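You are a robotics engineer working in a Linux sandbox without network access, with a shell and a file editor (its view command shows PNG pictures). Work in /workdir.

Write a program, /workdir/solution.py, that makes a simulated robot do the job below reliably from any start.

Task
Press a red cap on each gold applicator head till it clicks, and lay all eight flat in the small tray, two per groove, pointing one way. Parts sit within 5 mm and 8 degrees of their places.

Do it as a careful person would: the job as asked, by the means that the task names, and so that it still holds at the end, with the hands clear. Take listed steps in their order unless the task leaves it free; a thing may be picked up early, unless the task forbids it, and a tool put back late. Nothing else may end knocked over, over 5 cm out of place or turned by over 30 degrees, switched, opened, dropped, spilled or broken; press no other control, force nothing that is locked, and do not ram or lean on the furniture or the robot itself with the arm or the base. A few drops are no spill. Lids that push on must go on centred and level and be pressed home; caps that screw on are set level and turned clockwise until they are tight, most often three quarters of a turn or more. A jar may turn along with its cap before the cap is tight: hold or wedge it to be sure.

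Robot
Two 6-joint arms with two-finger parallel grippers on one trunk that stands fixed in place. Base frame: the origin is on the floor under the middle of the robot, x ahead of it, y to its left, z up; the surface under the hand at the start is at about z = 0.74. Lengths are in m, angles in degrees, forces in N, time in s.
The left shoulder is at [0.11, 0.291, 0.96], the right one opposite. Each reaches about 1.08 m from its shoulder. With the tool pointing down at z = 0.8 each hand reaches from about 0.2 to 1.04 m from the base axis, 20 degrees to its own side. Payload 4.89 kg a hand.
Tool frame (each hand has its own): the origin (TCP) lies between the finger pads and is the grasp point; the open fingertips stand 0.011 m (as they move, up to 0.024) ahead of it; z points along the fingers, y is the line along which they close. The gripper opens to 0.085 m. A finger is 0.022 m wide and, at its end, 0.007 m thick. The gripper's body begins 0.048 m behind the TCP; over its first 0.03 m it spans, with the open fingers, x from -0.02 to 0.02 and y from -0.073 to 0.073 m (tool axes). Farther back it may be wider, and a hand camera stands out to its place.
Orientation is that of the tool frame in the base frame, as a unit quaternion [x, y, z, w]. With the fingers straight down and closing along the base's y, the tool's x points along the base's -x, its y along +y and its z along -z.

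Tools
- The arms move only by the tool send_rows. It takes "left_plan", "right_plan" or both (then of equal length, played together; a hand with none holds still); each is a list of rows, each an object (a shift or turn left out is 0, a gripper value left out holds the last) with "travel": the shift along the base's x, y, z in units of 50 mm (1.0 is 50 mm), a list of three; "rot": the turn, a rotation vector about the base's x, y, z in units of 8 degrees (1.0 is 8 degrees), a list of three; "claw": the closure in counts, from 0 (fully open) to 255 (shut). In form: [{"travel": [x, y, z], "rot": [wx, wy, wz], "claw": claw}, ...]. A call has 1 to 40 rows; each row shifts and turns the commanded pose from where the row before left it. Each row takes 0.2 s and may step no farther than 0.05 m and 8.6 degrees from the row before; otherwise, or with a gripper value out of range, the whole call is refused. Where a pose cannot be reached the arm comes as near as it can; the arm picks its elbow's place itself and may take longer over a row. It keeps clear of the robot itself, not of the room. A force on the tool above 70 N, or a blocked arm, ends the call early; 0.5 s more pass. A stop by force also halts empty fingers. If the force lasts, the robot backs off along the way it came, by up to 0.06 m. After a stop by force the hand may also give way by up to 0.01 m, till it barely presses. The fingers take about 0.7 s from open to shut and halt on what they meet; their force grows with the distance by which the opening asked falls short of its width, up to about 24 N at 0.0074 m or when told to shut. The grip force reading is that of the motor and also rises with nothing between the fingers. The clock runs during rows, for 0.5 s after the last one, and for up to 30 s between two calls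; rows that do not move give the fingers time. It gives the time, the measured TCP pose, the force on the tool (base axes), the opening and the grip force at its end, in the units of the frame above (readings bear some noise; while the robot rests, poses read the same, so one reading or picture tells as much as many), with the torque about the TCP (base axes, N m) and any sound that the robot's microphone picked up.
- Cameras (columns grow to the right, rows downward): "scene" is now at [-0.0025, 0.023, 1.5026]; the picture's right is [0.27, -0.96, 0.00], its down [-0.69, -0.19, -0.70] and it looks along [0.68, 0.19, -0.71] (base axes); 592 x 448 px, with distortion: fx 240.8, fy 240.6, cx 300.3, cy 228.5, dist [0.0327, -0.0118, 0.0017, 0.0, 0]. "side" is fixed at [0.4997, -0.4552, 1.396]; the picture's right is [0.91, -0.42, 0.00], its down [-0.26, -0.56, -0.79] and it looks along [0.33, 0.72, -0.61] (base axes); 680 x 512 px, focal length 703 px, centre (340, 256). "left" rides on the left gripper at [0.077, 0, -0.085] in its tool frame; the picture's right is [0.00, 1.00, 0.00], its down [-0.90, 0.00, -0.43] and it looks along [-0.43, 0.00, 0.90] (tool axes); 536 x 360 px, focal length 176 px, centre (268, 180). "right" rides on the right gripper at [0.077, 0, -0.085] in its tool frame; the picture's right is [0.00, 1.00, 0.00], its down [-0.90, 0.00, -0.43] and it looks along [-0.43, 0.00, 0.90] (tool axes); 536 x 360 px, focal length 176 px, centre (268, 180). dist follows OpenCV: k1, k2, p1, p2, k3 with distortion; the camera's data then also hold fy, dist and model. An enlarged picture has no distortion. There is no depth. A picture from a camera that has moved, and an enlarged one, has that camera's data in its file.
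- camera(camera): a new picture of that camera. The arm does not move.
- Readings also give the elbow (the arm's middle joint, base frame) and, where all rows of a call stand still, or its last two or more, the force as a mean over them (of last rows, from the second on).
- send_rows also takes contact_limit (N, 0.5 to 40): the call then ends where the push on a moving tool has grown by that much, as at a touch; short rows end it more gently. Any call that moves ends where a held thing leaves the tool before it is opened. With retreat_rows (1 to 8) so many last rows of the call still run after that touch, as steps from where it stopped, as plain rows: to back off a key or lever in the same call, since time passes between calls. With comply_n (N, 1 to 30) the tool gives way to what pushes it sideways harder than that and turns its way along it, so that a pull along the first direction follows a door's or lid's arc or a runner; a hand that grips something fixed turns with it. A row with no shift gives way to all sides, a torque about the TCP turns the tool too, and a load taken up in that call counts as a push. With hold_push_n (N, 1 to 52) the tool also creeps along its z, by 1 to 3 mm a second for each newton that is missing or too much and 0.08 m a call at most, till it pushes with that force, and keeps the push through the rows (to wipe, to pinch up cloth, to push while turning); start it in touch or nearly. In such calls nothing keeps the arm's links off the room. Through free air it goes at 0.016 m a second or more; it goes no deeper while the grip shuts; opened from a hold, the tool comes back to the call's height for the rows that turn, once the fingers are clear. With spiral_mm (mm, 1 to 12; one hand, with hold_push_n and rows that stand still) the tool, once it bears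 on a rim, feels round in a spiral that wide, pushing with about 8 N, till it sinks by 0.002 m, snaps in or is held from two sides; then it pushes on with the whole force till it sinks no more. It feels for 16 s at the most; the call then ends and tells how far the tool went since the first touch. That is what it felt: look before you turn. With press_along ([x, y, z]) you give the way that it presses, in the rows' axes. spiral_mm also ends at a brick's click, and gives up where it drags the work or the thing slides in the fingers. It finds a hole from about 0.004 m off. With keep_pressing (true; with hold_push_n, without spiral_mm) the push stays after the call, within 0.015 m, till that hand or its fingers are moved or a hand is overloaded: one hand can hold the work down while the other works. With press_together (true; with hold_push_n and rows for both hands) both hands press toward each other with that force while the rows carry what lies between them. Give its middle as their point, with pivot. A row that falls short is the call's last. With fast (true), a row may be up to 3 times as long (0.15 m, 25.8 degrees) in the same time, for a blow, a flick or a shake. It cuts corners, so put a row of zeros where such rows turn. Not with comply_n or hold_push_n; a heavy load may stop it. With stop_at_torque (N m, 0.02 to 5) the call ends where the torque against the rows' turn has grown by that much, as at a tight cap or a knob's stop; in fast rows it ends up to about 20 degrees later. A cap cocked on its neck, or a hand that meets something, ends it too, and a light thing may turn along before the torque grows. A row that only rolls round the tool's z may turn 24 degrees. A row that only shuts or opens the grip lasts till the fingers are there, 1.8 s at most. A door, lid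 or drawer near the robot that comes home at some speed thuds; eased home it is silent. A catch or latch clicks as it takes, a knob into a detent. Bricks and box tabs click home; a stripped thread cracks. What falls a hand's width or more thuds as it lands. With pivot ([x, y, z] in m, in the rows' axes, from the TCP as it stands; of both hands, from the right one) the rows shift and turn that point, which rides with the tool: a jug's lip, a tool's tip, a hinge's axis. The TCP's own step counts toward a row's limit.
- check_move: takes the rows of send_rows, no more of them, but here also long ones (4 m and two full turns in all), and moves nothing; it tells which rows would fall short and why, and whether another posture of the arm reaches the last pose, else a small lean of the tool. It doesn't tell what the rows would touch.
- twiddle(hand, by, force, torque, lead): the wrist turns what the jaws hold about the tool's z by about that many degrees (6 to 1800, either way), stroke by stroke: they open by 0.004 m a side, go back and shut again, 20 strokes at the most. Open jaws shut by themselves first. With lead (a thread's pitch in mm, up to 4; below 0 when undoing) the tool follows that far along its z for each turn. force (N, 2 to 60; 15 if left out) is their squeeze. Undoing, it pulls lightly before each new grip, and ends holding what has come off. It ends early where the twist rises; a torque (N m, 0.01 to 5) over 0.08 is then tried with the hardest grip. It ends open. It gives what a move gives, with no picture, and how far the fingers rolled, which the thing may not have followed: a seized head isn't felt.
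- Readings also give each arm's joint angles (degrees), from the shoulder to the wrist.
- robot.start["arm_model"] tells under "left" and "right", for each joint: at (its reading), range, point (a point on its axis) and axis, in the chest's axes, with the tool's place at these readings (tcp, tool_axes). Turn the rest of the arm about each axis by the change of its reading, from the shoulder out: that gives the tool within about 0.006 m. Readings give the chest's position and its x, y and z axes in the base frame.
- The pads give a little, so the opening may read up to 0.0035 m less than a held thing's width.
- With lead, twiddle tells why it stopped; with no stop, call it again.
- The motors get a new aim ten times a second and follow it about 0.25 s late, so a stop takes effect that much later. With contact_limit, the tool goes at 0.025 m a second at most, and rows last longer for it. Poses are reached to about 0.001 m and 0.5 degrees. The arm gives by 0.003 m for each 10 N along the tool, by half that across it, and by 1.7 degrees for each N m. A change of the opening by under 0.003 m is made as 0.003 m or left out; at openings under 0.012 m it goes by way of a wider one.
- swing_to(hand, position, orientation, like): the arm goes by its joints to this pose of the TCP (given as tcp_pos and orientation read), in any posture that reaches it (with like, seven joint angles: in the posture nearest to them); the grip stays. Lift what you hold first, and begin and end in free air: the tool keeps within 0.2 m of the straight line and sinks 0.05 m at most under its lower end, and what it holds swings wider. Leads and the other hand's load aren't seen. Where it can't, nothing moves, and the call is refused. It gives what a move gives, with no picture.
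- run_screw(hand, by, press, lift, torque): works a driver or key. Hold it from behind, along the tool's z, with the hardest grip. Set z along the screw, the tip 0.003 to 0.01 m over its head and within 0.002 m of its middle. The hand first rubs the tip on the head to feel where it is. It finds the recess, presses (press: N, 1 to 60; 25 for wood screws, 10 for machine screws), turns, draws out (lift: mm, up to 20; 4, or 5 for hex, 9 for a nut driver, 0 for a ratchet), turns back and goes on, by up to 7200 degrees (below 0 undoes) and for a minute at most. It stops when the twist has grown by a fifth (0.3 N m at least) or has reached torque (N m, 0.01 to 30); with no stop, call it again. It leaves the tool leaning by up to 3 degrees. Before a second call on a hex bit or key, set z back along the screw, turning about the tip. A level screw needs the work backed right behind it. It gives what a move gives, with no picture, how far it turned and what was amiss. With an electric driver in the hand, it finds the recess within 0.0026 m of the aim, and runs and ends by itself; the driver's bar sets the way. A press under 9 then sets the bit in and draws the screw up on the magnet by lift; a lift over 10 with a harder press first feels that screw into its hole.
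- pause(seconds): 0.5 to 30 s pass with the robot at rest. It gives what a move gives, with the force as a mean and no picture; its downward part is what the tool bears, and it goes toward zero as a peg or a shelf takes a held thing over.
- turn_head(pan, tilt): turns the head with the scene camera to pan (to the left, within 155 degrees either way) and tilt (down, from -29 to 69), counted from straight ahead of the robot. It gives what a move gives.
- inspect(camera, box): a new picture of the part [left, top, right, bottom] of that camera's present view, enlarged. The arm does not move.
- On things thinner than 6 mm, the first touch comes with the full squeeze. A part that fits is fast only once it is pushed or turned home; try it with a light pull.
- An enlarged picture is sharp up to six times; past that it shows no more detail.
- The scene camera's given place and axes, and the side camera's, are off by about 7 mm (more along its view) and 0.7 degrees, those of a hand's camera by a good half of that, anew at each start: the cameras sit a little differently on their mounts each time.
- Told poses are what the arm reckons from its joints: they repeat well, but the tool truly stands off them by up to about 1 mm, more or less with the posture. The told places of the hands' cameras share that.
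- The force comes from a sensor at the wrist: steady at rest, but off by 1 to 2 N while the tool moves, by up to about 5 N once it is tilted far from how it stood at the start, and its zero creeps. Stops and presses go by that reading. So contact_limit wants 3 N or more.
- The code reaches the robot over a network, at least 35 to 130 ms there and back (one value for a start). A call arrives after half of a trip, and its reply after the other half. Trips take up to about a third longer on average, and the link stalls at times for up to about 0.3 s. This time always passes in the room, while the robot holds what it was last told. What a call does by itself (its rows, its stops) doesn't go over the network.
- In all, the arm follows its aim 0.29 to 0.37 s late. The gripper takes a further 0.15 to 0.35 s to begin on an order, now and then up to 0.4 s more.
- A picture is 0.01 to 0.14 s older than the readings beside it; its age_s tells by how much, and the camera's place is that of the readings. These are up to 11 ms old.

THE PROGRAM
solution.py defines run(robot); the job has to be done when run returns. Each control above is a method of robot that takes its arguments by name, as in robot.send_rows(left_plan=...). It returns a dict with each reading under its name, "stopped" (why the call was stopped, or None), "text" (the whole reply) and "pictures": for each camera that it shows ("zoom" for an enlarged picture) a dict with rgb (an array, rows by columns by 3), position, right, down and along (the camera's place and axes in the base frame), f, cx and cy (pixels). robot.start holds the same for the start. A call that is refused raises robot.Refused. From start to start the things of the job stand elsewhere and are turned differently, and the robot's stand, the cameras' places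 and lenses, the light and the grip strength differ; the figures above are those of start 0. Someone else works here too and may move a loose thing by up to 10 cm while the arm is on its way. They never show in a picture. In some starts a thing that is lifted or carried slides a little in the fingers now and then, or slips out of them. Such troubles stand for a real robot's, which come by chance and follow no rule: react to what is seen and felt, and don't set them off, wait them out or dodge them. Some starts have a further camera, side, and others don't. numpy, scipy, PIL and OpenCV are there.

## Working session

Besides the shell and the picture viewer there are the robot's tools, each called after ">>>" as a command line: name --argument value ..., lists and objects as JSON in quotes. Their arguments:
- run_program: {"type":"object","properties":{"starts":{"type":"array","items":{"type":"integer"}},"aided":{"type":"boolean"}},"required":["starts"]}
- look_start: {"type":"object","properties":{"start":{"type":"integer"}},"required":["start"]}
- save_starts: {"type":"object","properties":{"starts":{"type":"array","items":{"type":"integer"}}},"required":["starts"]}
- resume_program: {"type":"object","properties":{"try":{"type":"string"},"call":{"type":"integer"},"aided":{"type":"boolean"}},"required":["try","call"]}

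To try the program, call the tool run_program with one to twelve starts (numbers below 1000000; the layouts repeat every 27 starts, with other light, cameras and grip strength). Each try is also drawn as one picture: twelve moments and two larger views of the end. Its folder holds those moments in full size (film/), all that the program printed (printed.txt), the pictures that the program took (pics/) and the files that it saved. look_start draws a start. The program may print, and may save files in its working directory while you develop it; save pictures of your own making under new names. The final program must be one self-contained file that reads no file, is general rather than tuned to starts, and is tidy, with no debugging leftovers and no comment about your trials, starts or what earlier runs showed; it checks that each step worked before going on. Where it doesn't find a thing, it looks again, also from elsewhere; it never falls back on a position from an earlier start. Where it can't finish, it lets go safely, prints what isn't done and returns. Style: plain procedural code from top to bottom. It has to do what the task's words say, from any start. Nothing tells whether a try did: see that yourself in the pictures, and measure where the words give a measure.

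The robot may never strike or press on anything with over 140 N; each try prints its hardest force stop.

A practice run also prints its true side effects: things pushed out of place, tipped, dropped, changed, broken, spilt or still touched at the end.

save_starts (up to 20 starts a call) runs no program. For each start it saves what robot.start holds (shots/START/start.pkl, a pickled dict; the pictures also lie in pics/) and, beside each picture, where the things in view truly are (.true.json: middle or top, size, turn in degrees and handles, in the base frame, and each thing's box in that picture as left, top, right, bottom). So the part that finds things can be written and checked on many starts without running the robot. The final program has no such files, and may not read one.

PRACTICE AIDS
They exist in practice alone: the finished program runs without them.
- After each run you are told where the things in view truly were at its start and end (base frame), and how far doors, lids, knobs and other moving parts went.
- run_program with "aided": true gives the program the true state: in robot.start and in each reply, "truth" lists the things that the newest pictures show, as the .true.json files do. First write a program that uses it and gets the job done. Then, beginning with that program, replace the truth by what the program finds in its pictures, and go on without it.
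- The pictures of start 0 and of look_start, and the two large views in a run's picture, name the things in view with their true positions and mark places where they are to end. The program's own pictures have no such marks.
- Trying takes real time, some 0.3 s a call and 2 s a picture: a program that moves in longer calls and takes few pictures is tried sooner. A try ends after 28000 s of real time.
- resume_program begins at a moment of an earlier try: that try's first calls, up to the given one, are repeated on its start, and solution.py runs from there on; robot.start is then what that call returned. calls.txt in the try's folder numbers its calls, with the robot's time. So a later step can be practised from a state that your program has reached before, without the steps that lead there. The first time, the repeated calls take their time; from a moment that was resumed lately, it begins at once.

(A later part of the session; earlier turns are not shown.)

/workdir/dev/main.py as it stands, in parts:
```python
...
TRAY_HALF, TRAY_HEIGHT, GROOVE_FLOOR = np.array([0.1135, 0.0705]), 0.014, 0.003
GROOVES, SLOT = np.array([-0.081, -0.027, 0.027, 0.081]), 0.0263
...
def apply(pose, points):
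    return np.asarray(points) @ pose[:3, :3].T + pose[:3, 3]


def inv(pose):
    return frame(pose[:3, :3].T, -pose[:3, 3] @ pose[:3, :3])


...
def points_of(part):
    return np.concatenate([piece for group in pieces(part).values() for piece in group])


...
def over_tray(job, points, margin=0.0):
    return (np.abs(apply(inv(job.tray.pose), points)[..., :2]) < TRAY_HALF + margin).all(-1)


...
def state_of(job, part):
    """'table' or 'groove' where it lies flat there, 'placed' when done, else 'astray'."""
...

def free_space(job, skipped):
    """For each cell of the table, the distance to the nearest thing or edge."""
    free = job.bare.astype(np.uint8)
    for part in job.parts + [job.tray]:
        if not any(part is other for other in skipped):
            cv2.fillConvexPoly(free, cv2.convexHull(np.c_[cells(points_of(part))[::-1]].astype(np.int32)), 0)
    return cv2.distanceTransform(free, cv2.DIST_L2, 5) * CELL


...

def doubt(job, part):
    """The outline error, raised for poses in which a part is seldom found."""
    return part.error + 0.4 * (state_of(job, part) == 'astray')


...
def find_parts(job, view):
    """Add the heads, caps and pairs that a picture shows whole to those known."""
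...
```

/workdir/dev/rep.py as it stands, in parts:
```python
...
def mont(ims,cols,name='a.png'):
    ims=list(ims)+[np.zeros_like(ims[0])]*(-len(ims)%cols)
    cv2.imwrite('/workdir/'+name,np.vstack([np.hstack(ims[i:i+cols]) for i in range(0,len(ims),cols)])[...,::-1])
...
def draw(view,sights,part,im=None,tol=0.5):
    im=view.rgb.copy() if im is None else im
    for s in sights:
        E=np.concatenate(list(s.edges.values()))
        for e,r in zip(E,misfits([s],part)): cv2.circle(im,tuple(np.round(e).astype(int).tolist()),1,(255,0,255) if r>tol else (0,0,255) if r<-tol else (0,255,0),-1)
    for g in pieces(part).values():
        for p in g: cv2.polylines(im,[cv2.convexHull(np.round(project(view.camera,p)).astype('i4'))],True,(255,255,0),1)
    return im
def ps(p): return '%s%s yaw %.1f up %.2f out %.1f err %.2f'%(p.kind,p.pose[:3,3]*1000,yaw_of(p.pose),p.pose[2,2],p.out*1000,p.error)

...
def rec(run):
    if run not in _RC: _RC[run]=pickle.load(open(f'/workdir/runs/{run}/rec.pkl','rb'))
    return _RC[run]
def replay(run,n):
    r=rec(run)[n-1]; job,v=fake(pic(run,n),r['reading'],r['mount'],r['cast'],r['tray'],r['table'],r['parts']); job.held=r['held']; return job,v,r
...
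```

```bash
cd /workdir; sed -n 860,1300p dev/main.py
```

```text
            sights.append(sight_of(job, look(job, points_of(found), 0.018), found, 0.015))
        if len(sights) > 1 and sights[1]:
            found = recognise(job, sights, part.kind)
    if found.error > POOR_FIT:
        raise RuntimeError('what lies there does not look like a %s' % part.kind)
    if found.out > 0.026:
        raise RuntimeError('a head is not in its cap')
    if state_of(job, part) in ('groove', 'placed') and norm(found.pose[:3, 3] - part.pose[:3, 3]) > 0.012:
        raise RuntimeError('things in the tray have moved')
    if part.kind == 'cap' and found.pose[:3, 0] @ part.pose[:3, 0] < 0:
        found.pose = found.pose @ turn(z=180)
    part.mouth_known &= bool(found.pose[:3, 0] @ part.pose[:3, 0] > 0.8)
    part.pose = found.pose if found.pose[2, 2] > -0.1 else found.pose @ turn(x=180)
    part.out, part.error = 0.0 if part.clicked else found.out, found.error
    if part.kind == 'cap' and not part.mouth_known:
        find_mouth(view, part)


# ---------------------------------------------------------------- grasping

def holds(part, purpose):
    """Ways to hold a part: closing axis, width, point on its x, least and wanted depth, cost."""
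    middle = -0.012 if part.kind == 'head' else 0.0
    if purpose == 'insert':
        return [(1, WIDTH, -LENGTH['head'] / 2, 0.002, 0.0045, 0)]
    if purpose == 'lay':
        return [(1, WIDTH, 0.0, 0.002, 0.0025, 0)]
    if purpose == 'squeeze':
        return [(0, length(part), 0.0, 0.004, 0.007, 0)]
    return [(1, WIDTH, middle, 0.0015, 0.005, 0), (2, THICKNESS, middle, 0.002, 0.005, 8),
            (0, length(part), 0.0, 0.002 if part.kind == 'head' else -0.005, 0.005, 6)]


def spare_height(job, tool, gap, widest=None):
    """How high the fingertips stand over the table or tray under them."""
    tips = apply(tool, tip_corners(gap, widest))
    return (tips[:, 2] - job.table - TRAY_HEIGHT * over_tray(job, tips, 0.001)).min()


def plan_grasp(job, part, purpose, then=()):
    """The best grasp of a part that also lets the hand bring it to the poses `then`."""
    rough = purpose == 'move'
    here, near, options = tool_pose(job), obstacles(job, part), []
    for hold, sign in itertools.product(holds(part, purpose), (1, -1)):
        closing = sign * part.pose[:3, hold[0]]
        if abs(closing[2]) > 0.6:
            continue
        down = closing[2] * closing - (0, 0, 1)
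        down /= norm(down)
        square = frame(np.c_[np.cross(closing, down), closing, down], apply(part.pose, [hold[2], 0, 0]))
        base = hold[5] + 0.01 * norm(turn_between(here, square))
        base += 4 * (purpose == 'insert' and square[:3, 0] @ part.pose[:3, 0] < 0)
        rolls, twists = (0, -4, 4, -8, 8) if rough else (0,), (0, -15, 15, -30, 30) if rough else (0,)
        for pitch, roll in itertools.product(range(-35, 36, 5), rolls):
            tool = square @ turn(x=roll) @ turn(y=pitch)
            slants = np.degrees(np.arccos(np.minimum(np.abs(tool[:3, 2] @ np.c_[(0, 0, 1), part.pose[:3, 2]]), 1)))
            for twist, margin in itertools.product(twists, (0.014, 0.0055)):
                cost = base + 0.008 * slants @ slants + 1.2 * abs(roll) + 0.4 * abs(twist) + 3 * (margin < 0.01)
                options.append((cost, len(options), hold, tool, roll, twist, margin))
    best = None
    for cost, _, (_, width, _, least, wanted, _), square, roll, twist, margin in sorted(options):
        if best and cost >= best.cost:
            break
        opening = min(OPEN, width + margin + 0.0005 * abs(twist))
        advance = shift(z=wanted - fingertip(width))
        tool = square @ turn(z=twist) @ advance
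        short = max(0.0, 0.0013 - spare_height(job, tool, width, opening)) / -tool[2, 2]
        if wanted - short < least + width / 3 * np.radians(abs(roll)) or opening < width + 0.005:
            continue
        tool = tool @ shift(z=-short)
        grip = inv(square @ advance @ shift(z=-short)) @ part.pose
        spare = min([room(job, tool), room(job, tool @ shift(z=-0.035))] + [room(job, pose @ inv(grip)) for pose in then])
        if spare < 0:
            continue
        clear = clearance(tool @ shift(z=fingertip(width) - fingertip(opening)), opening, near)
        cost += 400 * max(0.0, 0.02 - spare) + 3000 * max(0.0, 0.004 - clear)
        if (rough or clear > 0.001) and (best is None or cost < best.cost):
            best = SimpleNamespace(cost=cost, tool=tool, grip=grip, opening=opening, width=width)
    return best


def approach(job, part, purpose, then=()):
    """Hover over a part and look at it; its grasp, or None if it is no longer fit for it."""
    grasp, state = plan_grasp(job, part, purpose, then), state_of(job, part)
    if grasp is None:
        raise RuntimeError('a %s cannot be reached' % part.kind)
    travel(job, raised(job, grasp.tool, grasp.opening), grasp.opening)
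    examine(job, part)
    return plan_grasp(job, part, purpose, then) if state_of(job, part) == state else None


def straddle(job, grasp):
    """Bring the open fingers down round the part."""
    hover, here = raised(job, grasp.tool, grasp.opening), tool_pose(job)
    if norm(hover[:3, 3] - here[:3, 3]) > 0.01 or norm(turn_between(here, hover)) > 6:
        travel(job, hover, grasp.opening)
    elif abs(finger_gap(job) - grasp.opening) > 0.003:
        set_gap(job, grasp.opening)
    if descend(job, grasp.tool) > 0.002:
        raise RuntimeError('the fingers met something on the way down')


def take(job, part, grasp, tolerance):
    """Grip a part and make sure by the opening that it is held."""
    straddle(job, grasp)
    off = (inv(tool_pose(job)) @ grasp.tool)[:3, 3]
    asked = grasp.width - 0.0055
    set_gap(job, asked)
    if not grasp.width - 0.0042 < finger_gap(job) < grasp.width + tolerance:
        set_gap(job, grasp.opening)
        raise RuntimeError('the grip on a %s failed' % part.kind)
    job.parts = [other for other in job.parts if other is not part]
    job.held = SimpleNamespace(part=part, grip=shift(off[0], 0, off[2]) @ grasp.grip, asked=asked)


def carried(job, tool):
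    part = new_part(job.held.part.kind, tool @ job.held.grip, job.held.part.out)
    part.clicked = True
    return part


def check_hold(job):
    """See whether the part has slid in the fingers, and allow for it."""
    tool = tool_pose(job)
    expected = carried(job, tool)
    sight = sight_of(job, look(job, points_of(expected), 0.012), expected, 0.008)
    if sight is None:
        raise RuntimeError('the part does not show between the fingers')
    found = fit([sight], expected, SLIDING, expected.pose[:3, :3])
    tipped = fit([sight], found, TIPPING, expected.pose[:3, :3])
    if tipped.error < found.error - 0.3:
        found = tipped
    if found.error > POOR_FIT:
        raise RuntimeError('the part does not sit in the fingers as it did')
    job.held.grip = inv(tool) @ found.pose


def let_go(job, pose, margin):
    """Open the fingers; the part should then lie at this pose."""
    part, job.held = job.held.part, None
    part.pose = pose
    job.parts.append(part)
    set_gap(job, min(OPEN, finger_gap(job) + margin))


def work_spots(job, near, yaw):
    """Poses on the bare table with room to work, the handiest first."""
    space = free_space(job, [])
    places = GRID[::3, ::3][space[::3, ::3] > 0.03]
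    places = places[np.abs(norm(places - job.shoulder[:2]) - 0.61) < 0.25]
    remote = norm(places - near[:2])
    heads = np.array([part.pose[:2, 3] for part in job.parts if part.kind == 'head']).reshape(-1, 2)
    if len(heads):
        remote = remote + 0.4 * norm(places[:, None] - heads).min(1)
    for place in job.troubles:
        remote = remote + 0.1 * (norm(places - place) < 0.04)
    # After each hitch things are laid another way round, so that it does not repeat itself.
    yaw, yaws = yaw + 50 * len(job.troubles), np.arange(-180, 180, 30)
    widths = np.array([lane_width(space, places, yaw + change) for change in yaws])
    cost = remote + 0.0004 * np.abs(yaws)[:, None] + 5 * np.maximum(0.05 - widths, 0) + 1.0 * (widths < 0.038)
    for index in np.argsort(cost, axis=None)[:6000]:
        change, place = np.unravel_index(index, cost.shape)
        spot = shift(*places[place], job.table) @ turn(z=yaw + yaws[change])
        if all(room(job, spot @ pointing_down((x, 0, 0.028), 180)) > 0.02 for x in (-0.075, 0)):
            yield spot


def laying_flat(job, most_lean):
    """The tool over a spot where the held part lies as flat as this much lean allows."""
    tool = lying(job.held.part.kind) @ inv(job.held.grip)
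    lean = lean_of(tool)
    tool = spin(-lean * max(0.0, 1 - most_lean / max(norm(lean), 1))) @ tool
    lowest = min(points_of(carried(job, tool))[:, 2].min(), apply(tool, tip_corners(finger_gap(job)))[:, 2].min())
    return shift(z=-lowest - 0.002) @ tool


def put_down(job):
    """Lay what the hand holds flat on a bare spot of the table."""
    if job.held.grip[2, 2] > 0:
        job.held.grip = job.held.grip @ turn(x=180)
    tools = [laying_flat(job, lean) for lean in (25, 20, 15, 10, 0)]
    tool = next((tool for tool in tools if apply(tool, HAND[-8:])[:, 2].min() > 0.041), tools[-1])
    for attempt in range(3):
        now = carried(job, tool_pose(job)).pose
        spot = next((s for s in work_spots(job, now[:3, 3], yaw_of(now)) if room(job, s @ tool) > 0.01), None)
        if spot is None:
            raise RuntimeError('there is no room to put a part down')
        travel(job, raised(job, spot @ tool, finger_gap(job), straight_up=True))
        if descend(job, spot @ tool) < 0.008 or attempt == 2:
            return let_go(job, spot @ lying(job.held.part.kind), 0.012)
        job.bare &= norm(GRID - spot[:2, 3]) > 0.05


def put_down_here(job):
    """Lower the hand till what it holds touches, and let go."""
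    here = tool_pose(job)
    try:
        descend(job, shift(z=job.table - 0.002 - points_of(carried(job, here))[:, 2].min()) @ here, slow=0.02)
    finally:
        if job.held:
            let_go(job, carried(job, tool_pose(job)).pose, 0.012)


def free_hand(job):
    """Set down anything still held, on a bare spot if that can be done."""
    for way in (put_down, put_down_here):
        try:
            if job.held:
                way(job)
        except (RuntimeError, job.robot.Refused) as hitch:
            print('Hitch:', hitch)


# ---------------------------------------------------------------- the steps of the job

def move_aside(job, part):
    """Bring a part from a groove or an awkward place to a bare spot."""
    grasp = approach(job, part, 'move')
    if grasp:
        take(job, part, grasp, 0.015)
        put_down(job)


def check_cap(job, cap):
    """Look at a cap along its length to see how it lies and which end is open."""
    approach(job, cap, 'lay')
    if not cap.mouth_known and state_of(job, cap) == 'table':
        raise RuntimeError('the mouth of a cap does not show')


def entry_poses(cap):
    """The head before the cap's mouth, and slid in as far as the cap lets it."""
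    before = -(LENGTH['cap'] + LENGTH['head']) / 2 - 0.008
    return [cap.pose @ shift(before), cap.pose @ shift(-0.003)]


def insert(job, head, cap):
    """Take a head by its collar and slide it into a lying cap."""
    grasp = approach(job, head, 'insert', entry_poses(cap))
    if grasp is None:
        return
    take(job, head, grasp, 0.002)
    travel(job, raised(job, entry_poses(cap)[0] @ inv(job.held.grip), WIDTH, straight_up=True))
    check_hold(job)
    if job.held.grip[0, 0] > 0:
        examine(job, cap)
    start, end = (pose @ inv(job.held.grip) for pose in entry_poses(cap))
    if state_of(job, cap) != 'table' or not cap.mouth_known or room(job, start) < 0:
        raise RuntimeError('the cap has been moved')
    if not 0.0015 < descend(job, shift(z=-0.0045) @ start, slow=0.0085) < 0.0095:
        raise RuntimeError('the head did not come down on the table')
    here = tool_pose(job)
    end[2, 3] = here[2, 3]
    if send(job, rows_between(here, end, 0.004) + [{}], contact_limit=8):
        send(job, [{}])
    job.parts = [part for part in job.parts if part is not cap]
    reached = inv(cap.pose) @ carried(job, tool_pose(job)).pose
    job.held.part = new_part('pair', cap.pose, 0.004)
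    let_go(job, cap.pose @ shift(reached[0, 3] + (length(job.held.part) - LENGTH['head']) / 2), 0.010)


def squeeze(job, pair):
    """Press cap and head together end to end till they click."""
    grasp = approach(job, pair, 'squeeze')
    if grasp is None:
        return
    straddle(job, grasp)
    for _ in range(2):
        set_gap(job, 0.0)
        spare = finger_gap(job) - LENGTH['pair']
        pair.clicked = -0.002 < spare < (0.0012 if 'snap' in job.reading['text'] else 0.0008)
        set_gap(job, min(OPEN, max(finger_gap(job), LENGTH['pair']) + 0.012))
        if pair.clicked:
            pair.out = 0.0
            return
    raise RuntimeError('a cap did not click')


def free_slot(job):
    """A place in a groove that holds no bare cap, beside a finished part if there is one."""
    slots = []
    for groove in range(len(GROOVES)):
        inside = in_groove(job, groove)
        if len(inside) == 1 and state_of(job, inside[0]) == 'placed':
            other = (inv(job.tray.pose) @ inside[0].pose)[1, 3]
            slots.insert(0, (groove, (other - 3 * np.sign(other) * SLOT) / 2))
        elif not inside:
            slots.append((groove, -SLOT))
    return slots[0] if slots else None


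def lay(job, pair, slot):
    """Take a finished part by its sides and lower it into its place."""
    grasp = approach(job, pair, 'lay', [slot_pose(job, *slot)])
    if grasp is None:
        return
    take(job, pair, grasp, 0.002)
    travel(job, raised(job, slot_pose(job, *slot) @ inv(job.held.grip), WIDTH, straight_up=True))
    follow_tray(job)
    check_hold(job)
    tool = slot_pose(job, *slot) @ inv(job.held.grip)
    tool = shift(z=max(0.0, 0.0008 - spare_height(job, tool, WIDTH))) @ tool
    if descend(job, tool) > 0.003:
        raise RuntimeError('the part did not go down into its groove')
    let_go(job, slot_pose(job, *slot), 0.008)
    travel(job, raised(job, tool_pose(job), finger_gap(job)))
    examine(job, pair)


def next_step(job):
    """The most pressing step with its arguments, or None when nothing is left to do."""
    def among(kinds, *states):
        found = [p for p in job.parts if p.kind in kinds and state_of(job, p) in states and hitches(p) < 5]
        return sorted(found, key=hitches)

    def hitches(part):
        return sum(norm(part.pose[:2, 3] - place) < 0.02 for place in job.troubles)

    def fits(part, purpose, then=()):
        return hitches(part) < 2 and plan_grasp(job, part, purpose, then) is not None

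    for part in among(LENGTH, 'astray') + among(['pair'], 'groove'):
        return move_aside, part
    slot = free_slot(job)
    for pair in among(['pair'], 'table'):
        if not pair.clicked:
            return (squeeze, pair) if fits(pair, 'squeeze') else (move_aside, pair)
        if slot:
            return (lay, pair, slot) if fits(pair, 'lay', [slot_pose(job, *slot)]) else (move_aside, pair)
    heads = among(['head'], 'table')
    for cap in among(['cap'], 'table') if heads else []:
        if not cap.mouth_known:
            return (check_cap, cap) if fits(cap, 'lay') else (move_aside, cap)
        start = entry_poses(cap)[0] @ pointing_down((-0.022, 0, 0.02), 180)
        if (lane_width(free_space(job, [cap]), cap.pose[:2, 3], yaw_of(cap.pose)) < 0.03
                or max(room(job, start), room(job, start @ turn(z=180))) < 0.005):
            return move_aside, cap
        head = min(heads, key=lambda p: norm(p.pose[:2, 3] - cap.pose[:2, 3]) + 0.1 * hitches(p))
        return (insert, head, cap) if fits(head, 'insert', entry_poses(cap)) else (move_aside, head)
    caps = among(['cap'], 'groove') if heads else []
    caps.sort(key=lambda p: (hitches(p) // 2, len(in_groove(job, groove_of(job, p))), -groove_of(job, p)))
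    return (move_aside, caps[0]) if caps else None


def placed_count(job):
    return sum(state_of(job, part) == 'placed' for part in job.parts)


def prepare(job):
    """Find the tray and the room round it, feel the table and calibrate the camera."""
    job.parts, job.cast = [], None
    map_table(job, [seek_tray(job)])
    feel_table(job)
    calibrate(job)


def park_right_arm(robot):
    here = shift(*robot.start['right_tcp_pos'])
    robot.send_rows(right_plan=rows_between(here, shift(0.42, -0.5, max(1.1, here[2, 3])), 0.045))


def lift_clear(job):
    here = tool_pose(job)
    job.robot.send_rows(left_plan=rows_between(here, shift(z=max(0.0, job.table + 0.15 - here[2, 3])) @ here, 0.02))


def run(robot):
    start = robot.start
    job = SimpleNamespace(robot=robot, reading=start, table=0.74, mount=np.zeros(6), cast=None, tray=None,
                          parts=[], held=None, troubles=[])
    job.shoulder = np.add(start['chest position'], start['arm_model']['left']['point'][0])
    job.lens = camera_of(start['pictures']['left'], job.mount)
    job.lens.pose = inv(tool_pose(job)) @ job.lens.pose
    park_right_arm(robot)

    prepared, surveyed, idle_surveys, shuffles, hitches = False, False, 0, 0, 0
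    for _ in range(MAX_STEPS):
        step = None
        try:
            if not prepared:
                prepare(job)
                prepared = True
            if not surveyed:
                survey(job, wide=idle_surveys > 1)
                surveyed = True
                if placed_count(job) == COUNT:
                    break
            step = next_step(job)
            if step is None:
                surveyed, idle_surveys = False, idle_surveys + 1
                if idle_surveys > 3:
                    break
            else:
                place = step[1].pose[:2, 3].copy()
                step[0](job, *step[1:])
                shuffles = shuffles + 1 if step[0] is move_aside else 0
                if shuffles > 2:
                    shuffles = 0
                    raise RuntimeError('moving things aside has not helped')
        except (RuntimeError, robot.Refused) as hitch:
            print('Hitch:', hitch)
            surveyed, hitches = False, hitches + 1
            if step:
                job.troubles.append(place)
            free_hand(job)
            if hitches >= MAX_HITCHES:
                break

    lift_clear(job)
    done = placed_count(job)
    if done == COUNT:
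        print('All eight heads are capped and lie in the tray.')
    else:
        print('Not done: %d of the %d capped heads are not in their places in the tray.' % (COUNT - done, COUNT))
```

```bash
cd /workdir; cat dev/shim.py; cat dev/faults.py; cat dev/rep.py; cat dev/t18.py; cat dev/lg.sh; ls runs | tail -30; ls runs/021_start202 | head -30
```

```text
# ======== development shim ========
import time as _time, traceback as _tb, pickle as _pk
np.set_printoptions(precision=1,suppress=True,linewidth=200)
_LOG=[]; _N=[0]; _J=[None]
def _log(*a):
    j=_J[0]; _LOG.append('%6.1f p%03d '%(j.reading['t'] if j else 0,_N[0])+' '.join(str(x) for x in a))
def _ps(p):
    return '%s%s yaw %.1f up %.2f out %.1f err %.2f'%(p.kind,p.pose[:3,3]*1000,yaw_of(p.pose),p.pose[2,2],p.out*1000,p.error)
def _wrap(name,after=None,before=None):
    f=globals()[name]
    def g(job,*a,**k):
        _J[0]=job; t=_time.process_time()
        b=before(job,*a,**k) if before else None
        try: r=f(job,*a,**k)
        except RuntimeError as e:
            if not hasattr(e,'seen'): e.seen=1; _log('!! in',name,':',e)
            raise
        if after: after(job,r,b,_time.process_time()-t,*a,**k)
        return r
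    g.__name__=name
    globals()[name]=g
def _send(job,r,b,dt,rows,**k):
    if job.reading['t']>2600: raise ValueError('too long')
    x=[l for l in job.reading['text'].split('\n') if 'heard' in l or 'short' in l or 'reach' in l]
    if x or (job.reading['stopped'] and not k): _log('   send',job.reading['stopped'],x)
_wrap('send',_send)
_REC=[]; _TRUTH=[None]
import copy as _cp, sys as _sys
def _look(job,r,b,dt,*a,**k):
    _N[0]+=1
    _REC.append(_cp.deepcopy(dict(n=_N[0],who=_sys._getframe(2).f_code.co_name,reading={k:v for k,v in job.reading.items() if k not in('pictures','truth')},mount=job.mount,cast=job.cast,tray=job.tray,table=job.table,held=job.held,parts=job.parts,truth=_TRUTH[0],subject=_SUBJ[0])))
_SUBJ=[None]
def _true(p):
    if not _TRUTH[0]: return ''
    c=apply(p.pose,[length(p)/2-0.021,0,0]) if p.kind=='pair' else p.pose[:3,3]
    T=[t for t in _TRUTH[0] if ('head' if p.kind=='head' else 'tray' if p.kind=='tray' else 'cap') in t['name'] and 'centre' in t]
    if not T: return ''
    t=min(T,key=lambda t:norm(c-t['centre']))
    return ' TRUE-est %s dyaw %.1f tilt %d (est %.0f)'%((t['centre']-c)*1000,wrap(t['yaw']-yaw_of(p.pose),90),t['tilt'],np.degrees(np.arccos(p.pose[2,0])))
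class _Proxy:
    def __init__(s,r): s.r=r
    def __getattr__(s,n): return getattr(s.r,n)
    def inspect(s,**k):
        x=s.r.inspect(**k); _TRUTH[0]=x.get('truth'); return x
_wrap('look',_look)
_wrap('travel')
_wrap('descend',lambda job,r,b,dt,goal,**k:_log('   descend missing %.1f'%(r*1000),'err',(tool_pose(job)[:3,3]-goal[:3,3])*1000,'F',job.reading['left_wrist_force']))
_wrap('set_gap',lambda job,r,b,dt,gap:_log('   gap asked %.1f got %.1f force %.1f'%(gap*1000,finger_gap(job)*1000,job.reading['left_grasp_force'])))
_wrap('examine',lambda job,r,b,dt,p:_log('  examine',_ps(p),state_of(job,p),'moved',(p.pose[:3,3]-b[:3,3])*1000,'%.1f'%norm(turn_between(b,p.pose)),'mouth' if p.mouth_known else '',_true(p)),lambda job,p:(_SUBJ.__setitem__(0,p),p.pose.copy())[1])
_wrap('follow_tray',lambda job,r,b,dt:_log('  tray',_ps(job.tray),'moved',(job.tray.pose[:3,3]-b[:3,3])*1000,'%.2f'%norm(turn_between(b,job.tray.pose)),_true(job.tray)),lambda job:job.tray.pose.copy())
_wrap('feel_table',lambda job,r,b,dt:_log('table %.1f'%(job.table*1000)))
_wrap('calibrate',lambda job,r,b,dt:_log('calibrated',np.round(job.mount,2).tolist(),_ps(job.tray),'cpu %.1f'%dt))
def _survey(job,r,b,dt,**k):
    _log('SURVEY',_ps(job.tray),'wall',job.wall[0]*100,'%.3f'%job.wall[1],{c:sum(p.kind==c for p in job.parts) for c in LENGTH},'cpu %.1f'%dt)
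    for p in job.parts: _log('      ',_ps(p),state_of(job,p))
    im=np.dstack([job.bare*120+80*(job.to_tall<0),job.bare*120,job.bare*200]).astype('u1')
    im[cells(job.clutter)]=(255,255,0)
    for p in [job.tray]+job.parts: im[cells(points_of(p))]={'tray':(255,255,255),'cap':(255,0,0),'head':(255,200,0),'pair':(0,255,0)}[p.kind]
    im[np.abs(GRID@job.wall[0]-job.wall[1])<0.002]=(255,0,255)
    cv2.imwrite('map%03d.png'%_N[0],im[::-1,::-1,::-1])
_wrap('survey',_survey)
_wrap('seek_tray',lambda job,r,b,dt:_log('seek',_ps(job.tray)))
def _st(job,r,b,dt,g): pass
_wrap('straddle',None,lambda job,g:_log('  grasp cost %.1f open %.1f lean'%(g.cost,g.opening*1000),lean_of(g.tool)[:2],'roll %.0f room %.0f'%(arm_posture(job,g.tool)[1],room(job,g.tool)*1000),'q7',job.reading['left_joint angles'][-1]))
_wrap('take'); _wrap('put_down',lambda job,r,b,dt:_log('  put',_ps(job.parts[-1])))
def _hold(job,r,b,dt):
    d=inv(b)@job.held.grip; e=carried(job,tool_pose(job))
    _log('  hold',e.kind,'slide',d[:3,3]*1000,'turn',turn_between(np.eye(4),d),'errs',_ERRS[-2:],_true(e))
_ERRS=[]; _fit=fit
def fit(*a,**k):
    r=_fit(*a,**k); _ERRS.append(round(float(r.error),2)); return r
_wrap('check_hold',_hold,lambda job:job.held.grip)
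for _n in ('move_aside','check_cap','insert','squeeze','lay'):
    _wrap(_n,None,lambda job,p,*a,_n=_n:_log(_n.upper(),_ps(p),state_of(job,p)))
_run=run
def run(robot):
    t=_time.time()
    try: _run(_Proxy(robot))
    except Exception: _LOG.append(_tb.format_exc()); print(_tb.format_exc()[-600:])
    _log('real %.0f cpu %.0f'%(_time.time()-t,_time.process_time()))
    _pk.dump(_REC,open('rec.pkl','wb'))
    open('log.txt','w').write('\n'.join(_LOG)+'\n')

# ======== practice faults ========
_R=[None]; _F=dict(drop=0,move=0,tray=0,slide=0)
_MAX=dict(drop=4,move=2,tray=1,slide=2)
def _rng(job):
    if _R[0] is None: _R[0]=np.random.default_rng(int(job.robot.start['pictures']['left']['rgb'].sum()))
    return _R[0]
def _roll(job,k,p):
    if _F[k]<_MAX[k] and _rng(job).random()<p:
        _F[k]+=1; return True
_send0=send
def send(job,rows,**o):
    if job.held and not o and len(rows)>4 and _roll(job,'drop',0.16):
        n=int(_rng(job).integers(1,len(rows)))
        _send0(job,rows[:n])
        _log('FAULT drop',job.held.part.kind,'at',carried(job,tool_pose(job)).pose[:3,3]*1000,'over tray' if over_tray(job,tool_pose(job)[:3,3],0.015) else '')
        job.reading=job.robot.send_rows(left_plan=[{'claw':claw_for(finger_gap(job)+0.008)}])
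        job.reading=job.robot.send_rows(left_plan=[{},{},{'claw':claw_for(job.held.asked)},{},{},{},{}])
        if finger_gap(job)<job.held.asked+0.001: return _send0(job,[{}])
        _log('   (caught again)')
        return _send0(job,rows[n:])
    return _send0(job,rows,**o)
def _jolt(job,p,lo,hi,yaw):
    r=_rng(job); a=r.uniform(0,2*np.pi); d=r.uniform(lo,hi)
    M=shift(d*np.cos(a),d*np.sin(a))@shift(*p[:3,3])@turn(z=r.uniform(-yaw,yaw))@shift(*-p[:3,3])
    return M,d
_approach0=approach
def approach(job,part,purpose,then=()):
    if state_of(job,part)=='table' and _roll(job,'move',0.07):
        M,d=_jolt(job,part.pose,0.005,0.1,40)
        old=part.pose; part.pose=M@old
        if state_of(job,part)=='table' and room(job,pointing_down(part.pose[:3,3]+(0,0,0.02),0))>0: _log('FAULT move',part.kind,'by %.0f'%(d*1000))
        else: part.pose=old; _F['move']-=1
    return _approach0(job,part,purpose,then)
_next0=next_step
def next_step(job):
    if _roll(job,'tray',0.04):
        M,d=_jolt(job,job.tray.pose,0.01,0.1,15)
        for p in job.parts:
            if over_tray(job,p.pose[:3,3]): p.pose=M@p.pose
        job.tray.pose=M@job.tray.pose
        _log('FAULT tray by %.0f'%(d*1000))
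    return _next0(job)
_take0=take
def take(job,part,grasp,tol):
    _take0(job,part,grasp,tol)
    if _roll(job,'slide',0.08):
        r=_rng(job); x=r.uniform(-0.007,0.007); z=r.uniform(-0.002,0.002); a=r.uniform(-8,8)
        job.held.grip=shift(x,0,z)@turn(y=a)@job.held.grip
        _log('FAULT slide',part.kind,'%.1f %.1f %.1f'%(x*1000,z*1000,a))
import sys,glob,json,pickle; sys.path.insert(0,'/workdir/dev')
from main import *
import main
from PIL import Image
np.set_printoptions(precision=2,suppress=True,linewidth=200)
_FS={}
def pic(run,n):
    fs=_FS.setdefault(run,None) or sorted(glob.glob(f'/workdir/runs/{run}/pics/*zoom*.png'),key=lambda f:int(f.split('/')[-1].split('_')[0])); _FS[run]=fs
    f=fs[n-1]; j=json.load(open(f[:-4]+'.json')); j['rgb']=np.array(Image.open(f).convert('RGB')); return j
def mont(ims,cols,name='a.png'):
    ims=list(ims)+[np.zeros_like(ims[0])]*(-len(ims)%cols)
    cv2.imwrite('/workdir/'+name,np.vstack([np.hstack(ims[i:i+cols]) for i in range(0,len(ims),cols)])[...,::-1])
def fake(picture,reading,mount=np.zeros(6),cast=None,tray=None,table=0.74,parts=()):
    job=SimpleNamespace(robot=SimpleNamespace(inspect=lambda **k:{'pictures':{'zoom':picture}}),reading=reading,table=table,mount=mount,cast=cast,tray=tray,parts=list(parts),held=None,troubles=[],lens=SimpleNamespace(size=(536,360)),shoulder=np.array([.06,.42,.96]))
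    return job,look(job)
def draw(view,sights,part,im=None,tol=0.5):
    im=view.rgb.copy() if im is None else im
    for s in sights:
        E=np.concatenate(list(s.edges.values()))
        for e,r in zip(E,misfits([s],part)): cv2.circle(im,tuple(np.round(e).astype(int).tolist()),1,(255,0,255) if r>tol else (0,0,255) if r<-tol else (0,255,0),-1)
    for g in pieces(part).values():
        for p in g: cv2.polylines(im,[cv2.convexHull(np.round(project(view.camera,p)).astype('i4'))],True,(255,255,0),1)
    return im
def ps(p): return '%s%s yaw %.1f up %.2f out %.1f err %.2f'%(p.kind,p.pose[:3,3]*1000,yaw_of(p.pose),p.pose[2,2],p.out*1000,p.error)

_RC={}
def rec(run):
    if run not in _RC: _RC[run]=pickle.load(open(f'/workdir/runs/{run}/rec.pkl','rb'))
    return _RC[run]
def replay(run,n):
    r=rec(run)[n-1]; job,v=fake(pic(run,n),r['reading'],r['mount'],r['cast'],r['tray'],r['table'],r['parts']); job.held=r['held']; return job,v,r
def truepart(t):
    k='head' if 'head' in t['name'] else 'cap'
    return new_part(k,shift(*t['centre'])@turn(z=t['yaw']-90)@turn(y=t['tilt']-90))
from rep import *
ims=[]
for a in sys.argv[1:]:
    run,n0,n1=a.split(':'); R=rec(run); parts=[]; tray=R[int(n1)]['tray']
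    for n in range(int(n0),int(n1)+1):
        if R[n-1]['who']!='survey': continue
        job,v,r=replay(run,n); job.tray=tray; job.parts=parts; old=len(parts)
        P=[(c,int(q.mask.sum()*q.size**2*1e6),q.whole,(q.place*1000).round()) for c in('gold','red') for q in patches(job,v,c)]
        find_parts(job,v); parts=job.parts
        odd=[q for q in parts[old:] if state_of(job,q)=='astray']
        left=[q for c in('gold','red') for q in patches(job,v,c) if q.whole]
        if left or odd or len(parts)==old:
            im=v.rgb.copy(); m=np.zeros_like(im); m[v.table]=(0,0,255); m[v.masks['white']]=255; m[v.masks['red']]=(255,0,0); m[v.masks['gold']]=(255,200,0)
            for q in parts[old:]: im=draw(v,[],q,im)
            print(run,n,P[:6],[ps(q) for q in odd]); cv2.putText(im,run+':%d'%n,(5,20),0,0.7,(0,255,0),2); ims+=[im,m]
mont(ims[:16],4)
a=cv2.imread('/workdir/a.png'); cv2.imwrite('/workdir/a.png',cv2.resize(a,None,fx=0.75,fy=0.75,interpolation=cv2.INTER_AREA))
#!/bin/bash
# log without survey listings
grep -v "^ *[0-9.]* p[0-9]*        " /workdir/runs/$1/log.txt | cut -c1-${2:-190}
012_start122
012_start128
012_start129
012_start131
012_start132
012_start133
012_start5003
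012_start77777
013_start200
013_start201
013_start202
013_start203
013_start204
013_start205
013_start206
013_start207
013_start208
013_start209
021_start17
021_start202
021_start207
021_start310
021_start320
021_start324
021_start330
021_start354
021_start355
021_start361
021_start418
021_start434
calls.txt
film
film.png
log.txt
map020.png
map038.png
map078.png
map100.png
map133.png
map139.png
map145.png
map151.png
map157.png
map163.png
map168.png
map176.png
map184.png
pics
printed.txt
rec.pkl
solution.py
```

```bash
cd /workdir; bash dev/lg.sh 021_start202 220 | tail -90
```

```text
 719.7 p112    gap asked 25.5 got 30.7 force 19.2
 723.2 p113   tray tray[795.6 282.6 740.2] yaw 1.8 up 1.00 out 0.0 err 0.14 moved [0.5 0.3 0. ] 0.00  TRUE-est [ 0.4 -0.6  6.8] dyaw 0.2 tilt 0 (est 90)
 723.2 p114   hold pair slide [ 0.3 -0.1  0. ] turn [ 0.  0. -0.] errs [0.19, 0.13]  TRUE-est [-0.2 -0.  -0.2] dyaw 0.4 tilt 90 (est 90)
 726.9 p114    descend missing -0.4 err [-0.4  0.8 -0.4] F [-1.1, 0.9, -0.2]
 728.1 p114    gap asked 38.7 got 38.5 force 0.0
 729.6 p115   examine pair[767.3 309.8 752.2] yaw -88.6 up 1.00 out 0.0 err 0.18 placed moved [-0.6  2.   0. ] 0.4   TRUE-est [ 0.7 -0.8 -0.2] dyaw 0.6 tilt 90 (est 90)
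 729.6 p115 MOVE_ASIDE cap[715.3 254.2 752.2] yaw -88.3 up 1.00 out 0.0 err 0.14 groove
 733.3 p116   examine cap[716.3 254.6 752.2] yaw -88.1 up 1.00 out 0.0 err 0.41 groove moved [1.  0.3 0. ] 0.2   TRUE-est [-2.3 52.4 -0.2] dyaw 0.1 tilt 90 (est 90)
 733.3 p116   grasp cost 17.0 open 47.5 lean [ 0.2 -5. ] roll 5 room 64 q7 4.7
 736.5 p116    descend missing -0.1 err [ 0.2 -0.2 -0.1] F [-1.0, 0.9, 0.5]
 737.8 p116    gap asked 36.5 got 42.5 force 25.6
 747.2 p116    descend missing 2.8 err [0.6 0.2 2.8] F [-1.1, 1.1, 0.5]
 748.5 p116    gap asked 54.5 got 54.0 force 0.1
 748.5 p116   put cap[724.  144.  749.2] yaw 31.7 up 1.00 out 0.0 err 0.41
 748.5 p116 CHECK_CAP cap[724.  144.  749.2] yaw 31.7 up 1.00 out 0.0 err 0.41 table
 748.5 p116 FAULT move cap by 45
 751.6 p117   examine cap[724.4 143.3 749.2] yaw 31.0 up 1.00 out 0.0 err 0.05 table moved [ 36.2 -28.9   0. ] 21.8 mouth  TRUE-est [ 44.6 106.7   2.8] dyaw -29.0 tilt 90 (est 90)
 751.6 p117 INSERT head[631.5 280.2 747. ] yaw 129.9 up 0.99 out 0.0 err 0.27 table
 755.7 p118   examine head[631.5 280.8 747. ] yaw 129.5 up 0.99 out 0.0 err 0.11 table moved [0.1 0.6 0. ] 0.3   TRUE-est [ 0.5 -0.8 -0. ] dyaw -0.5 tilt 99 (est 99)
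 755.7 p118   grasp cost 3.4 open 36.5 lean [-3.9 -3.2] roll -50 room 54 q7 -49.5
 759.4 p118    descend missing 0.4 err [0.8 0.7 0.4] F [-0.7, 0.4, 0.3]
 761.3 p118    gap asked 25.5 got 31.2 force 18.9
 765.5 p119   hold head slide [ 0.4  1.4 -0. ] turn [-0. -0.  0.] errs [0.23, 0.13]  TRUE-est [-0.2 -0.6  0.4] dyaw 1.1 tilt 91 (est 90)
 765.5 p120   examine cap[724.4 143.5 749.2] yaw 32.1 up 1.00 out 0.0 err 0.16 table moved [-0.   0.2  0. ] 1.1 mouth  TRUE-est [ 44.6 106.5   2.8] dyaw -30.1 tilt 90 (est 90)
 770.8 p120    descend missing 3.4 err [-0.2  0.6  3.4] F [-1.4, 0.8, 0.7]
 775.3 p120    gap asked 41.2 got 41.3 force 0.0
 775.3 p120 SQUEEZE pair[726.2 144.6 749.2] yaw 32.1 up 1.00 out 4.0 err inf table
 779.4 p121   examine pair[726.6 143.7 749.2] yaw 32.3 up 1.00 out 2.5 err 0.25 table moved [ 0.4 -0.8  0. ] 0.3   TRUE-est [ 38.  103.5   2.8] dyaw -30.3 tilt 90 (est 90)
 779.4 p121   grasp cost 0.0 open 66.5 lean [ 0. -0.] roll -46 room 57 q7 -46.4
 783.2 p121    descend missing -0.2 err [ 0.4  0.4 -0.2] F [-1.1, 0.9, 0.1]
 788.9 p121    send None ['heard: snap']
 788.9 p121    gap asked 0.0 got 50.5 force 32.5
 790.1 p121    gap asked 62.5 got 62.5 force 0.0
 790.1 p121 MOVE_ASIDE cap[713.6 307.7 752.2] yaw -88.1 up 1.00 out 0.0 err 0.15 groove
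 793.5 p122   examine cap[714.1 308.3 752.2] yaw -88.3 up 1.00 out 0.0 err 0.24 groove moved [0.5 0.6 0. ] 0.2   TRUE-est [-0.1 -1.3 -0.2] dyaw 0.3 tilt 90 (est 90)
 793.5 p122   grasp cost 6.0 open 56.0 lean [ 0. -0.] roll -0 room 72 q7 0.0
 796.4 p122    descend missing -0.1 err [ 0.6 -0.2 -0.1] F [-1.2, 0.4, 0.2]
 798.3 p122    gap asked 36.5 got 42.5 force 25.8
 808.0 p122    descend missing 2.8 err [ 0.7 -0.1  2.8] F [-1.3, 0.5, 0.2]
 809.1 p122    gap asked 54.5 got 54.0 force 0.0
 809.1 p122   put cap[736.  432.  749.2] yaw 31.8 up 1.00 out 0.0 err 0.24
 809.1 p122 LAY pair[726.6 143.7 749.2] yaw 32.3 up 1.00 out 0.0 err 0.25 table
 813.0 p123   examine pair[726.7 144.2 749.2] yaw 32.4 up 1.00 out 0.0 err 0.13 table moved [0.1 0.5 0. ] 0.1   TRUE-est [ 39.  104.7   2.8] dyaw -31.4 tilt 90 (est 90)
 813.0 p123   grasp cost 0.0 open 45.0 lean [ 0. -0.] roll 44 room 65 q7 44.3
 816.5 p123    descend missing 0.8 err [ 0.8 -0.3  0.8] F [-1.0, 0.8, 0.2]
 818.4 p123    gap asked 25.5 got 30.7 force 19.3
 823.3 p124   tray tray[795.5 283.7 740.2] yaw 1.4 up 1.00 out 0.0 err 0.20 moved [-0.2  1.1  0. ] 0.33  TRUE-est [ 0.5 -0.7  6.8] dyaw -0.4 tilt 0 (est 90)
 823.3 p125   hold pair slide [-0.7  0.2  0. ] turn [ 0.  0. -0.] errs [0.3, 0.26]  TRUE-est [ 53.2   1.  -32. ] dyaw -0.9 tilt 90 (est 90)
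 827.0 p125    descend missing 0.6 err [ 0.8 -0.1  0.6] F [-1.5, 0.5, 0.3]
 828.3 p125    gap asked 38.7 got 38.5 force 0.0
 829.8 p126   examine pair[715.  254.4 752.2] yaw -88.9 up 1.00 out 0.0 err 0.12 placed moved [-0.2 -1.   0. ] 0.4   TRUE-est [53.9  0.6 -0.2] dyaw -0.1 tilt 90 (est 90)
 829.8 p126 CHECK_CAP cap[736.  432.  749.2] yaw 31.8 up 1.00 out 0.0 err 0.24 table
 832.5 p127   examine cap[736.4 432.3 749.2] yaw 31.8 up 1.00 out 0.0 err 0.10 table moved [0.4 0.3 0. ] 0.0 mouth  TRUE-est [ 0.6 -0.3 -0.2] dyaw 0.2 tilt 90 (est 90)
 832.5 p127 INSERT head[958.5 243.6 747. ] yaw 70.2 up 0.99 out 0.0 err 0.16 table
 835.5 p128   examine head[958.9 243.7 747. ] yaw 70.3 up 0.99 out 0.0 err 0.14 table moved [0.3 0.1 0. ] 0.1   TRUE-est [ 0.1 -0.7 -0. ] dyaw -0.3 tilt 99 (est 99)
 835.5 p128   grasp cost 6.1 open 45.0 lean [ 0. -0.] roll -106 room 9 q7 -105.3
 839.0 p128    descend missing -0.3 err [-0.2  0.4 -0.3] F [-1.2, 1.0, 0.2]
 841.1 p128    gap asked 25.5 got 31.2 force 19.2
 843.8 p128 FAULT drop head at [900.4 279.8 782.2] over tray
 849.7 p128 !! in send : the part slipped out of the fingers
 882.6 p133 SURVEY tray[795.2 283.1 740.2] yaw 1.5 up 1.00 out 0.0 err 0.14 wall [  0. 100.] 0.736 {'head': 1, 'cap': 1, 'pair': 7} cpu 20.7
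 882.6 p133 CHECK_CAP cap[735.6 432.1 749.2] yaw -148.2 up 1.00 out 0.0 err 0.20 table
 886.6 p134   examine cap[736.4 432.4 749.2] yaw 31.7 up 1.00 out 0.0 err 0.09 table moved [0.7 0.3 0. ] 179.9 mouth  TRUE-est [ 0.6 -0.4 -0.2] dyaw 0.3 tilt 90 (est 90)
 886.6 p134 MOVE_ASIDE head[914.4 272.4 747. ] yaw 68.6 up 0.99 out 0.0 err 0.44 table
 886.6 p134 !! in move_aside : a head cannot be reached
 916.5 p139 SURVEY tray[795.2 283.5 740.2] yaw 1.5 up 1.00 out 0.0 err 0.13 wall [ -0.9 100. ] 0.726 {'head': 1, 'cap': 1, 'pair': 7} cpu 21.0
 916.5 p139 CHECK_CAP cap[735.7 432.4 749.2] yaw -148.3 up 1.00 out 0.0 err 0.20 table
 920.5 p140   examine cap[736.3 432.3 749.2] yaw 31.7 up 1.00 out 0.0 err 0.10 table moved [ 0.6 -0.1  0. ] 180.0 mouth  TRUE-est [ 0.7 -0.3 -0.2] dyaw 0.3 tilt 90 (est 90)
 920.5 p140 MOVE_ASIDE head[914.3 272.8 747. ] yaw 68.6 up 0.99 out 0.0 err 0.45 table
 920.5 p140 !! in move_aside : a head cannot be reached
 952.4 p145 SURVEY tray[795.1 283.3 740.2] yaw 1.5 up 1.00 out 0.0 err 0.13 wall [  0. 100.] 0.736 {'head': 1, 'cap': 1, 'pair': 7} cpu 22.7
 952.4 p145 CHECK_CAP cap[735.6 432.3 749.2] yaw -148.2 up 1.00 out 0.0 err 0.20 table
 956.3 p146   examine cap[736.2 432.3 749.2] yaw 31.8 up 1.00 out 0.0 err 0.09 table moved [ 0.5 -0.1  0. ] 180.0 mouth  TRUE-est [ 0.8 -0.3 -0.2] dyaw 0.2 tilt 90 (est 90)
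 956.3 p146 MOVE_ASIDE head[914.3 272.6 747. ] yaw 68.6 up 0.99 out 0.0 err 0.45 table
 956.3 p146 !! in move_aside : a head cannot be reached
 986.9 p151 SURVEY tray[794.8 283.  740.2] yaw 1.5 up 1.00 out 0.0 err 0.12 wall [  0. 100.] 0.736 {'head': 1, 'cap': 1, 'pair': 7} cpu 21.8
 986.9 p151 CHECK_CAP cap[735.3 432.1 749.2] yaw -148.3 up 1.00 out 0.0 err 0.22 table
 990.8 p152   examine cap[736.3 432.4 749.2] yaw 31.7 up 1.00 out 0.0 err 0.11 table moved [1.  0.3 0. ] 180.0 mouth  TRUE-est [ 0.7 -0.4 -0.2] dyaw 0.3 tilt 90 (est 90)
 990.8 p152 MOVE_ASIDE head[914.  272.4 747. ] yaw 68.7 up 0.99 out 0.0 err 0.45 table
 990.8 p152 !! in move_aside : a head cannot be reached
1019.0 p157 SURVEY tray[794.8 282.9 740.2] yaw 1.5 up 1.00 out 0.0 err 0.14 wall [  0. 100.] 0.736 {'head': 1, 'cap': 1, 'pair': 7} cpu 19.1
1019.0 p157 CHECK_CAP cap[735.3 432.  749.2] yaw -148.5 up 1.00 out 0.0 err 0.22 table
1022.9 p158   examine cap[736.3 432.5 749.2] yaw 31.8 up 1.00 out 0.0 err 0.10 table moved [0.9 0.4 0. ] 179.7 mouth  TRUE-est [ 0.7 -0.5 -0.2] dyaw 0.2 tilt 90 (est 90)
1022.9 p158 MOVE_ASIDE head[914.  272.2 747. ] yaw 68.7 up 0.99 out 0.0 err 0.46 table
1022.9 p158 !! in move_aside : a head cannot be reached
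1049.3 p163 SURVEY tray[794.8 283.1 740.2] yaw 1.5 up 1.00 out 0.0 err 0.12 wall [  0. 100.] 0.736 {'head': 1, 'cap': 1, 'pair': 7} cpu 17.4
1076.1 p168 SURVEY tray[794.8 283.1 740.2] yaw 1.4 up 1.00 out 0.0 err 0.14 wall [  0. 100.] 0.736 {'head': 1, 'cap': 1, 'pair': 7} cpu 18.1
1115.3 p176 SURVEY tray[795.  283.1 740.2] yaw 1.5 up 1.00 out 0.0 err 0.15 wall [  0. 100.] 0.736 {'head': 1, 'cap': 1, 'pair': 7} cpu 21.6
1152.6 p184 SURVEY tray[795.1 283.3 740.2] yaw 1.4 up 1.00 out 0.0 err 0.13 wall [  0. 100.] 0.736 {'head': 1, 'cap': 1, 'pair': 7} cpu 20.1
1152.6 p184 real 1324 cpu 248
```

```bash
cd /workdir; cp dev/main.py dev/main_021.py; python - <<'E'
s=open('dev/main.py').read()
s=s.replace('''def doubt(job, part):
    """The outline error, raised for poses in which a part is seldom found."""
    return part.error + 0.4 * (state_of(job, part) == 'astray')
''','''def doubt(job, part):
    """The outline error, raised for poses in which a part is seldom or never found."""
    return part.error + 0.4 * (state_of(job, part) == 'astray') + 1.0 * sunk_in_tray(job, part)
''')
s=s.replace('''def free_space(job, skipped):''','''def sunk_in_tray(job, part):
    """Whether its pose would put a part inside the tray's rim or ridges."""
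    points = points_of(part)
    x, y, z = apply(inv(job.tray.pose), points).T
    grooved = (np.abs(x[:, None] - GROOVES).min(1) < 0.021) & (np.abs(y) < 0.061)
    return bool((over_tray(job, points, -0.002) & ~grooved & (z < TRAY_HEIGHT / 2)).any())


def free_space(job, skipped):''')
open('dev/main.py','w').write(s)
E
cd dev; cat > t19.py <<'E'
from rep import *
run='021_start202'; R=rec(run)
for n0,n1 in((129,133),(135,139)):
    parts=[]; tray=R[n1]['tray']; ims=[]
    for n in range(n0,n1+1):
        if R[n-1]['who']!='survey': continue
        job,v,r=replay(run,n); job.tray=tray; job.parts=parts; old=len(parts)
        find_parts(job,v); parts=job.parts
        im=v.rgb.copy()
        for q in parts[old:]:
            print(n,ps(q),state_of(job,q),sunk_in_tray(job,q)); im=draw(v,[],q,im)
        ims+=[v.rgb,im]
    print([ (t['name'],t['centre'],t['tilt'],t['yaw']) for t in r['truth'] if 'head' in t['name'] and t['centre'][0]>0.9])
mont(ims[:4],2)
E
python t19.py
```

```text
130 pair[714.75 254.32 752.22] yaw -88.6 up 1.00 out 0.0 err 0.22 placed False
130 pair[768.77 255.48 752.22] yaw -88.6 up 1.00 out 0.0 err 0.15 placed False
130 pair[876.97 258.92 752.22] yaw -88.6 up 1.00 out 0.0 err 0.24 placed False
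130 pair[822.86 258.45 752.22] yaw -88.6 up 1.00 out 0.0 err 0.08 placed False
130 pair[767.37 310.77 752.22] yaw -88.6 up 1.00 out 0.0 err 0.19 placed False
130 pair[875.56 312.09 752.22] yaw -88.7 up 1.00 out 0.0 err 0.19 placed False
130 pair[821.52 311.78 752.22] yaw -88.5 up 1.00 out 0.0 err 0.16 placed False
130 head[909.96 270.5  761.02] yaw 69.2 up 0.99 out 0.0 err 0.20 astray False
131 cap[735.62 432.12 749.22] yaw 31.8 up 1.00 out 0.0 err 0.20 table False
[('gold applicator head', [0.91, 0.27, 0.761], 99, 159.0)]
136 pair[714.74 254.47 752.22] yaw -88.5 up 1.00 out 0.0 err 0.18 placed False
136 pair[768.78 255.87 752.22] yaw -88.6 up 1.00 out 0.0 err 0.12 placed False
136 pair[876.89 259.21 752.22] yaw -88.6 up 1.00 out 0.0 err 0.24 placed False
136 pair[822.85 258.84 752.22] yaw -88.6 up 1.00 out 0.0 err 0.11 placed False
136 pair[875.51 312.72 752.22] yaw -88.5 up 1.00 out 0.0 err 0.26 placed False
136 pair[767.34 311.09 752.22] yaw -88.6 up 1.00 out 0.0 err 0.18 placed False
136 pair[821.49 312.16 752.22] yaw -88.6 up 1.00 out 0.0 err 0.17 placed False
136 head[909.88 270.83 761.02] yaw 69.3 up 0.99 out 0.0 err 0.22 astray False
137 cap[735.7  432.44 749.22] yaw 31.7 up 1.00 out 0.0 err 0.20 table False
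[('gold applicator head', [0.91, 0.27, 0.761], 99, 159.0)]
```

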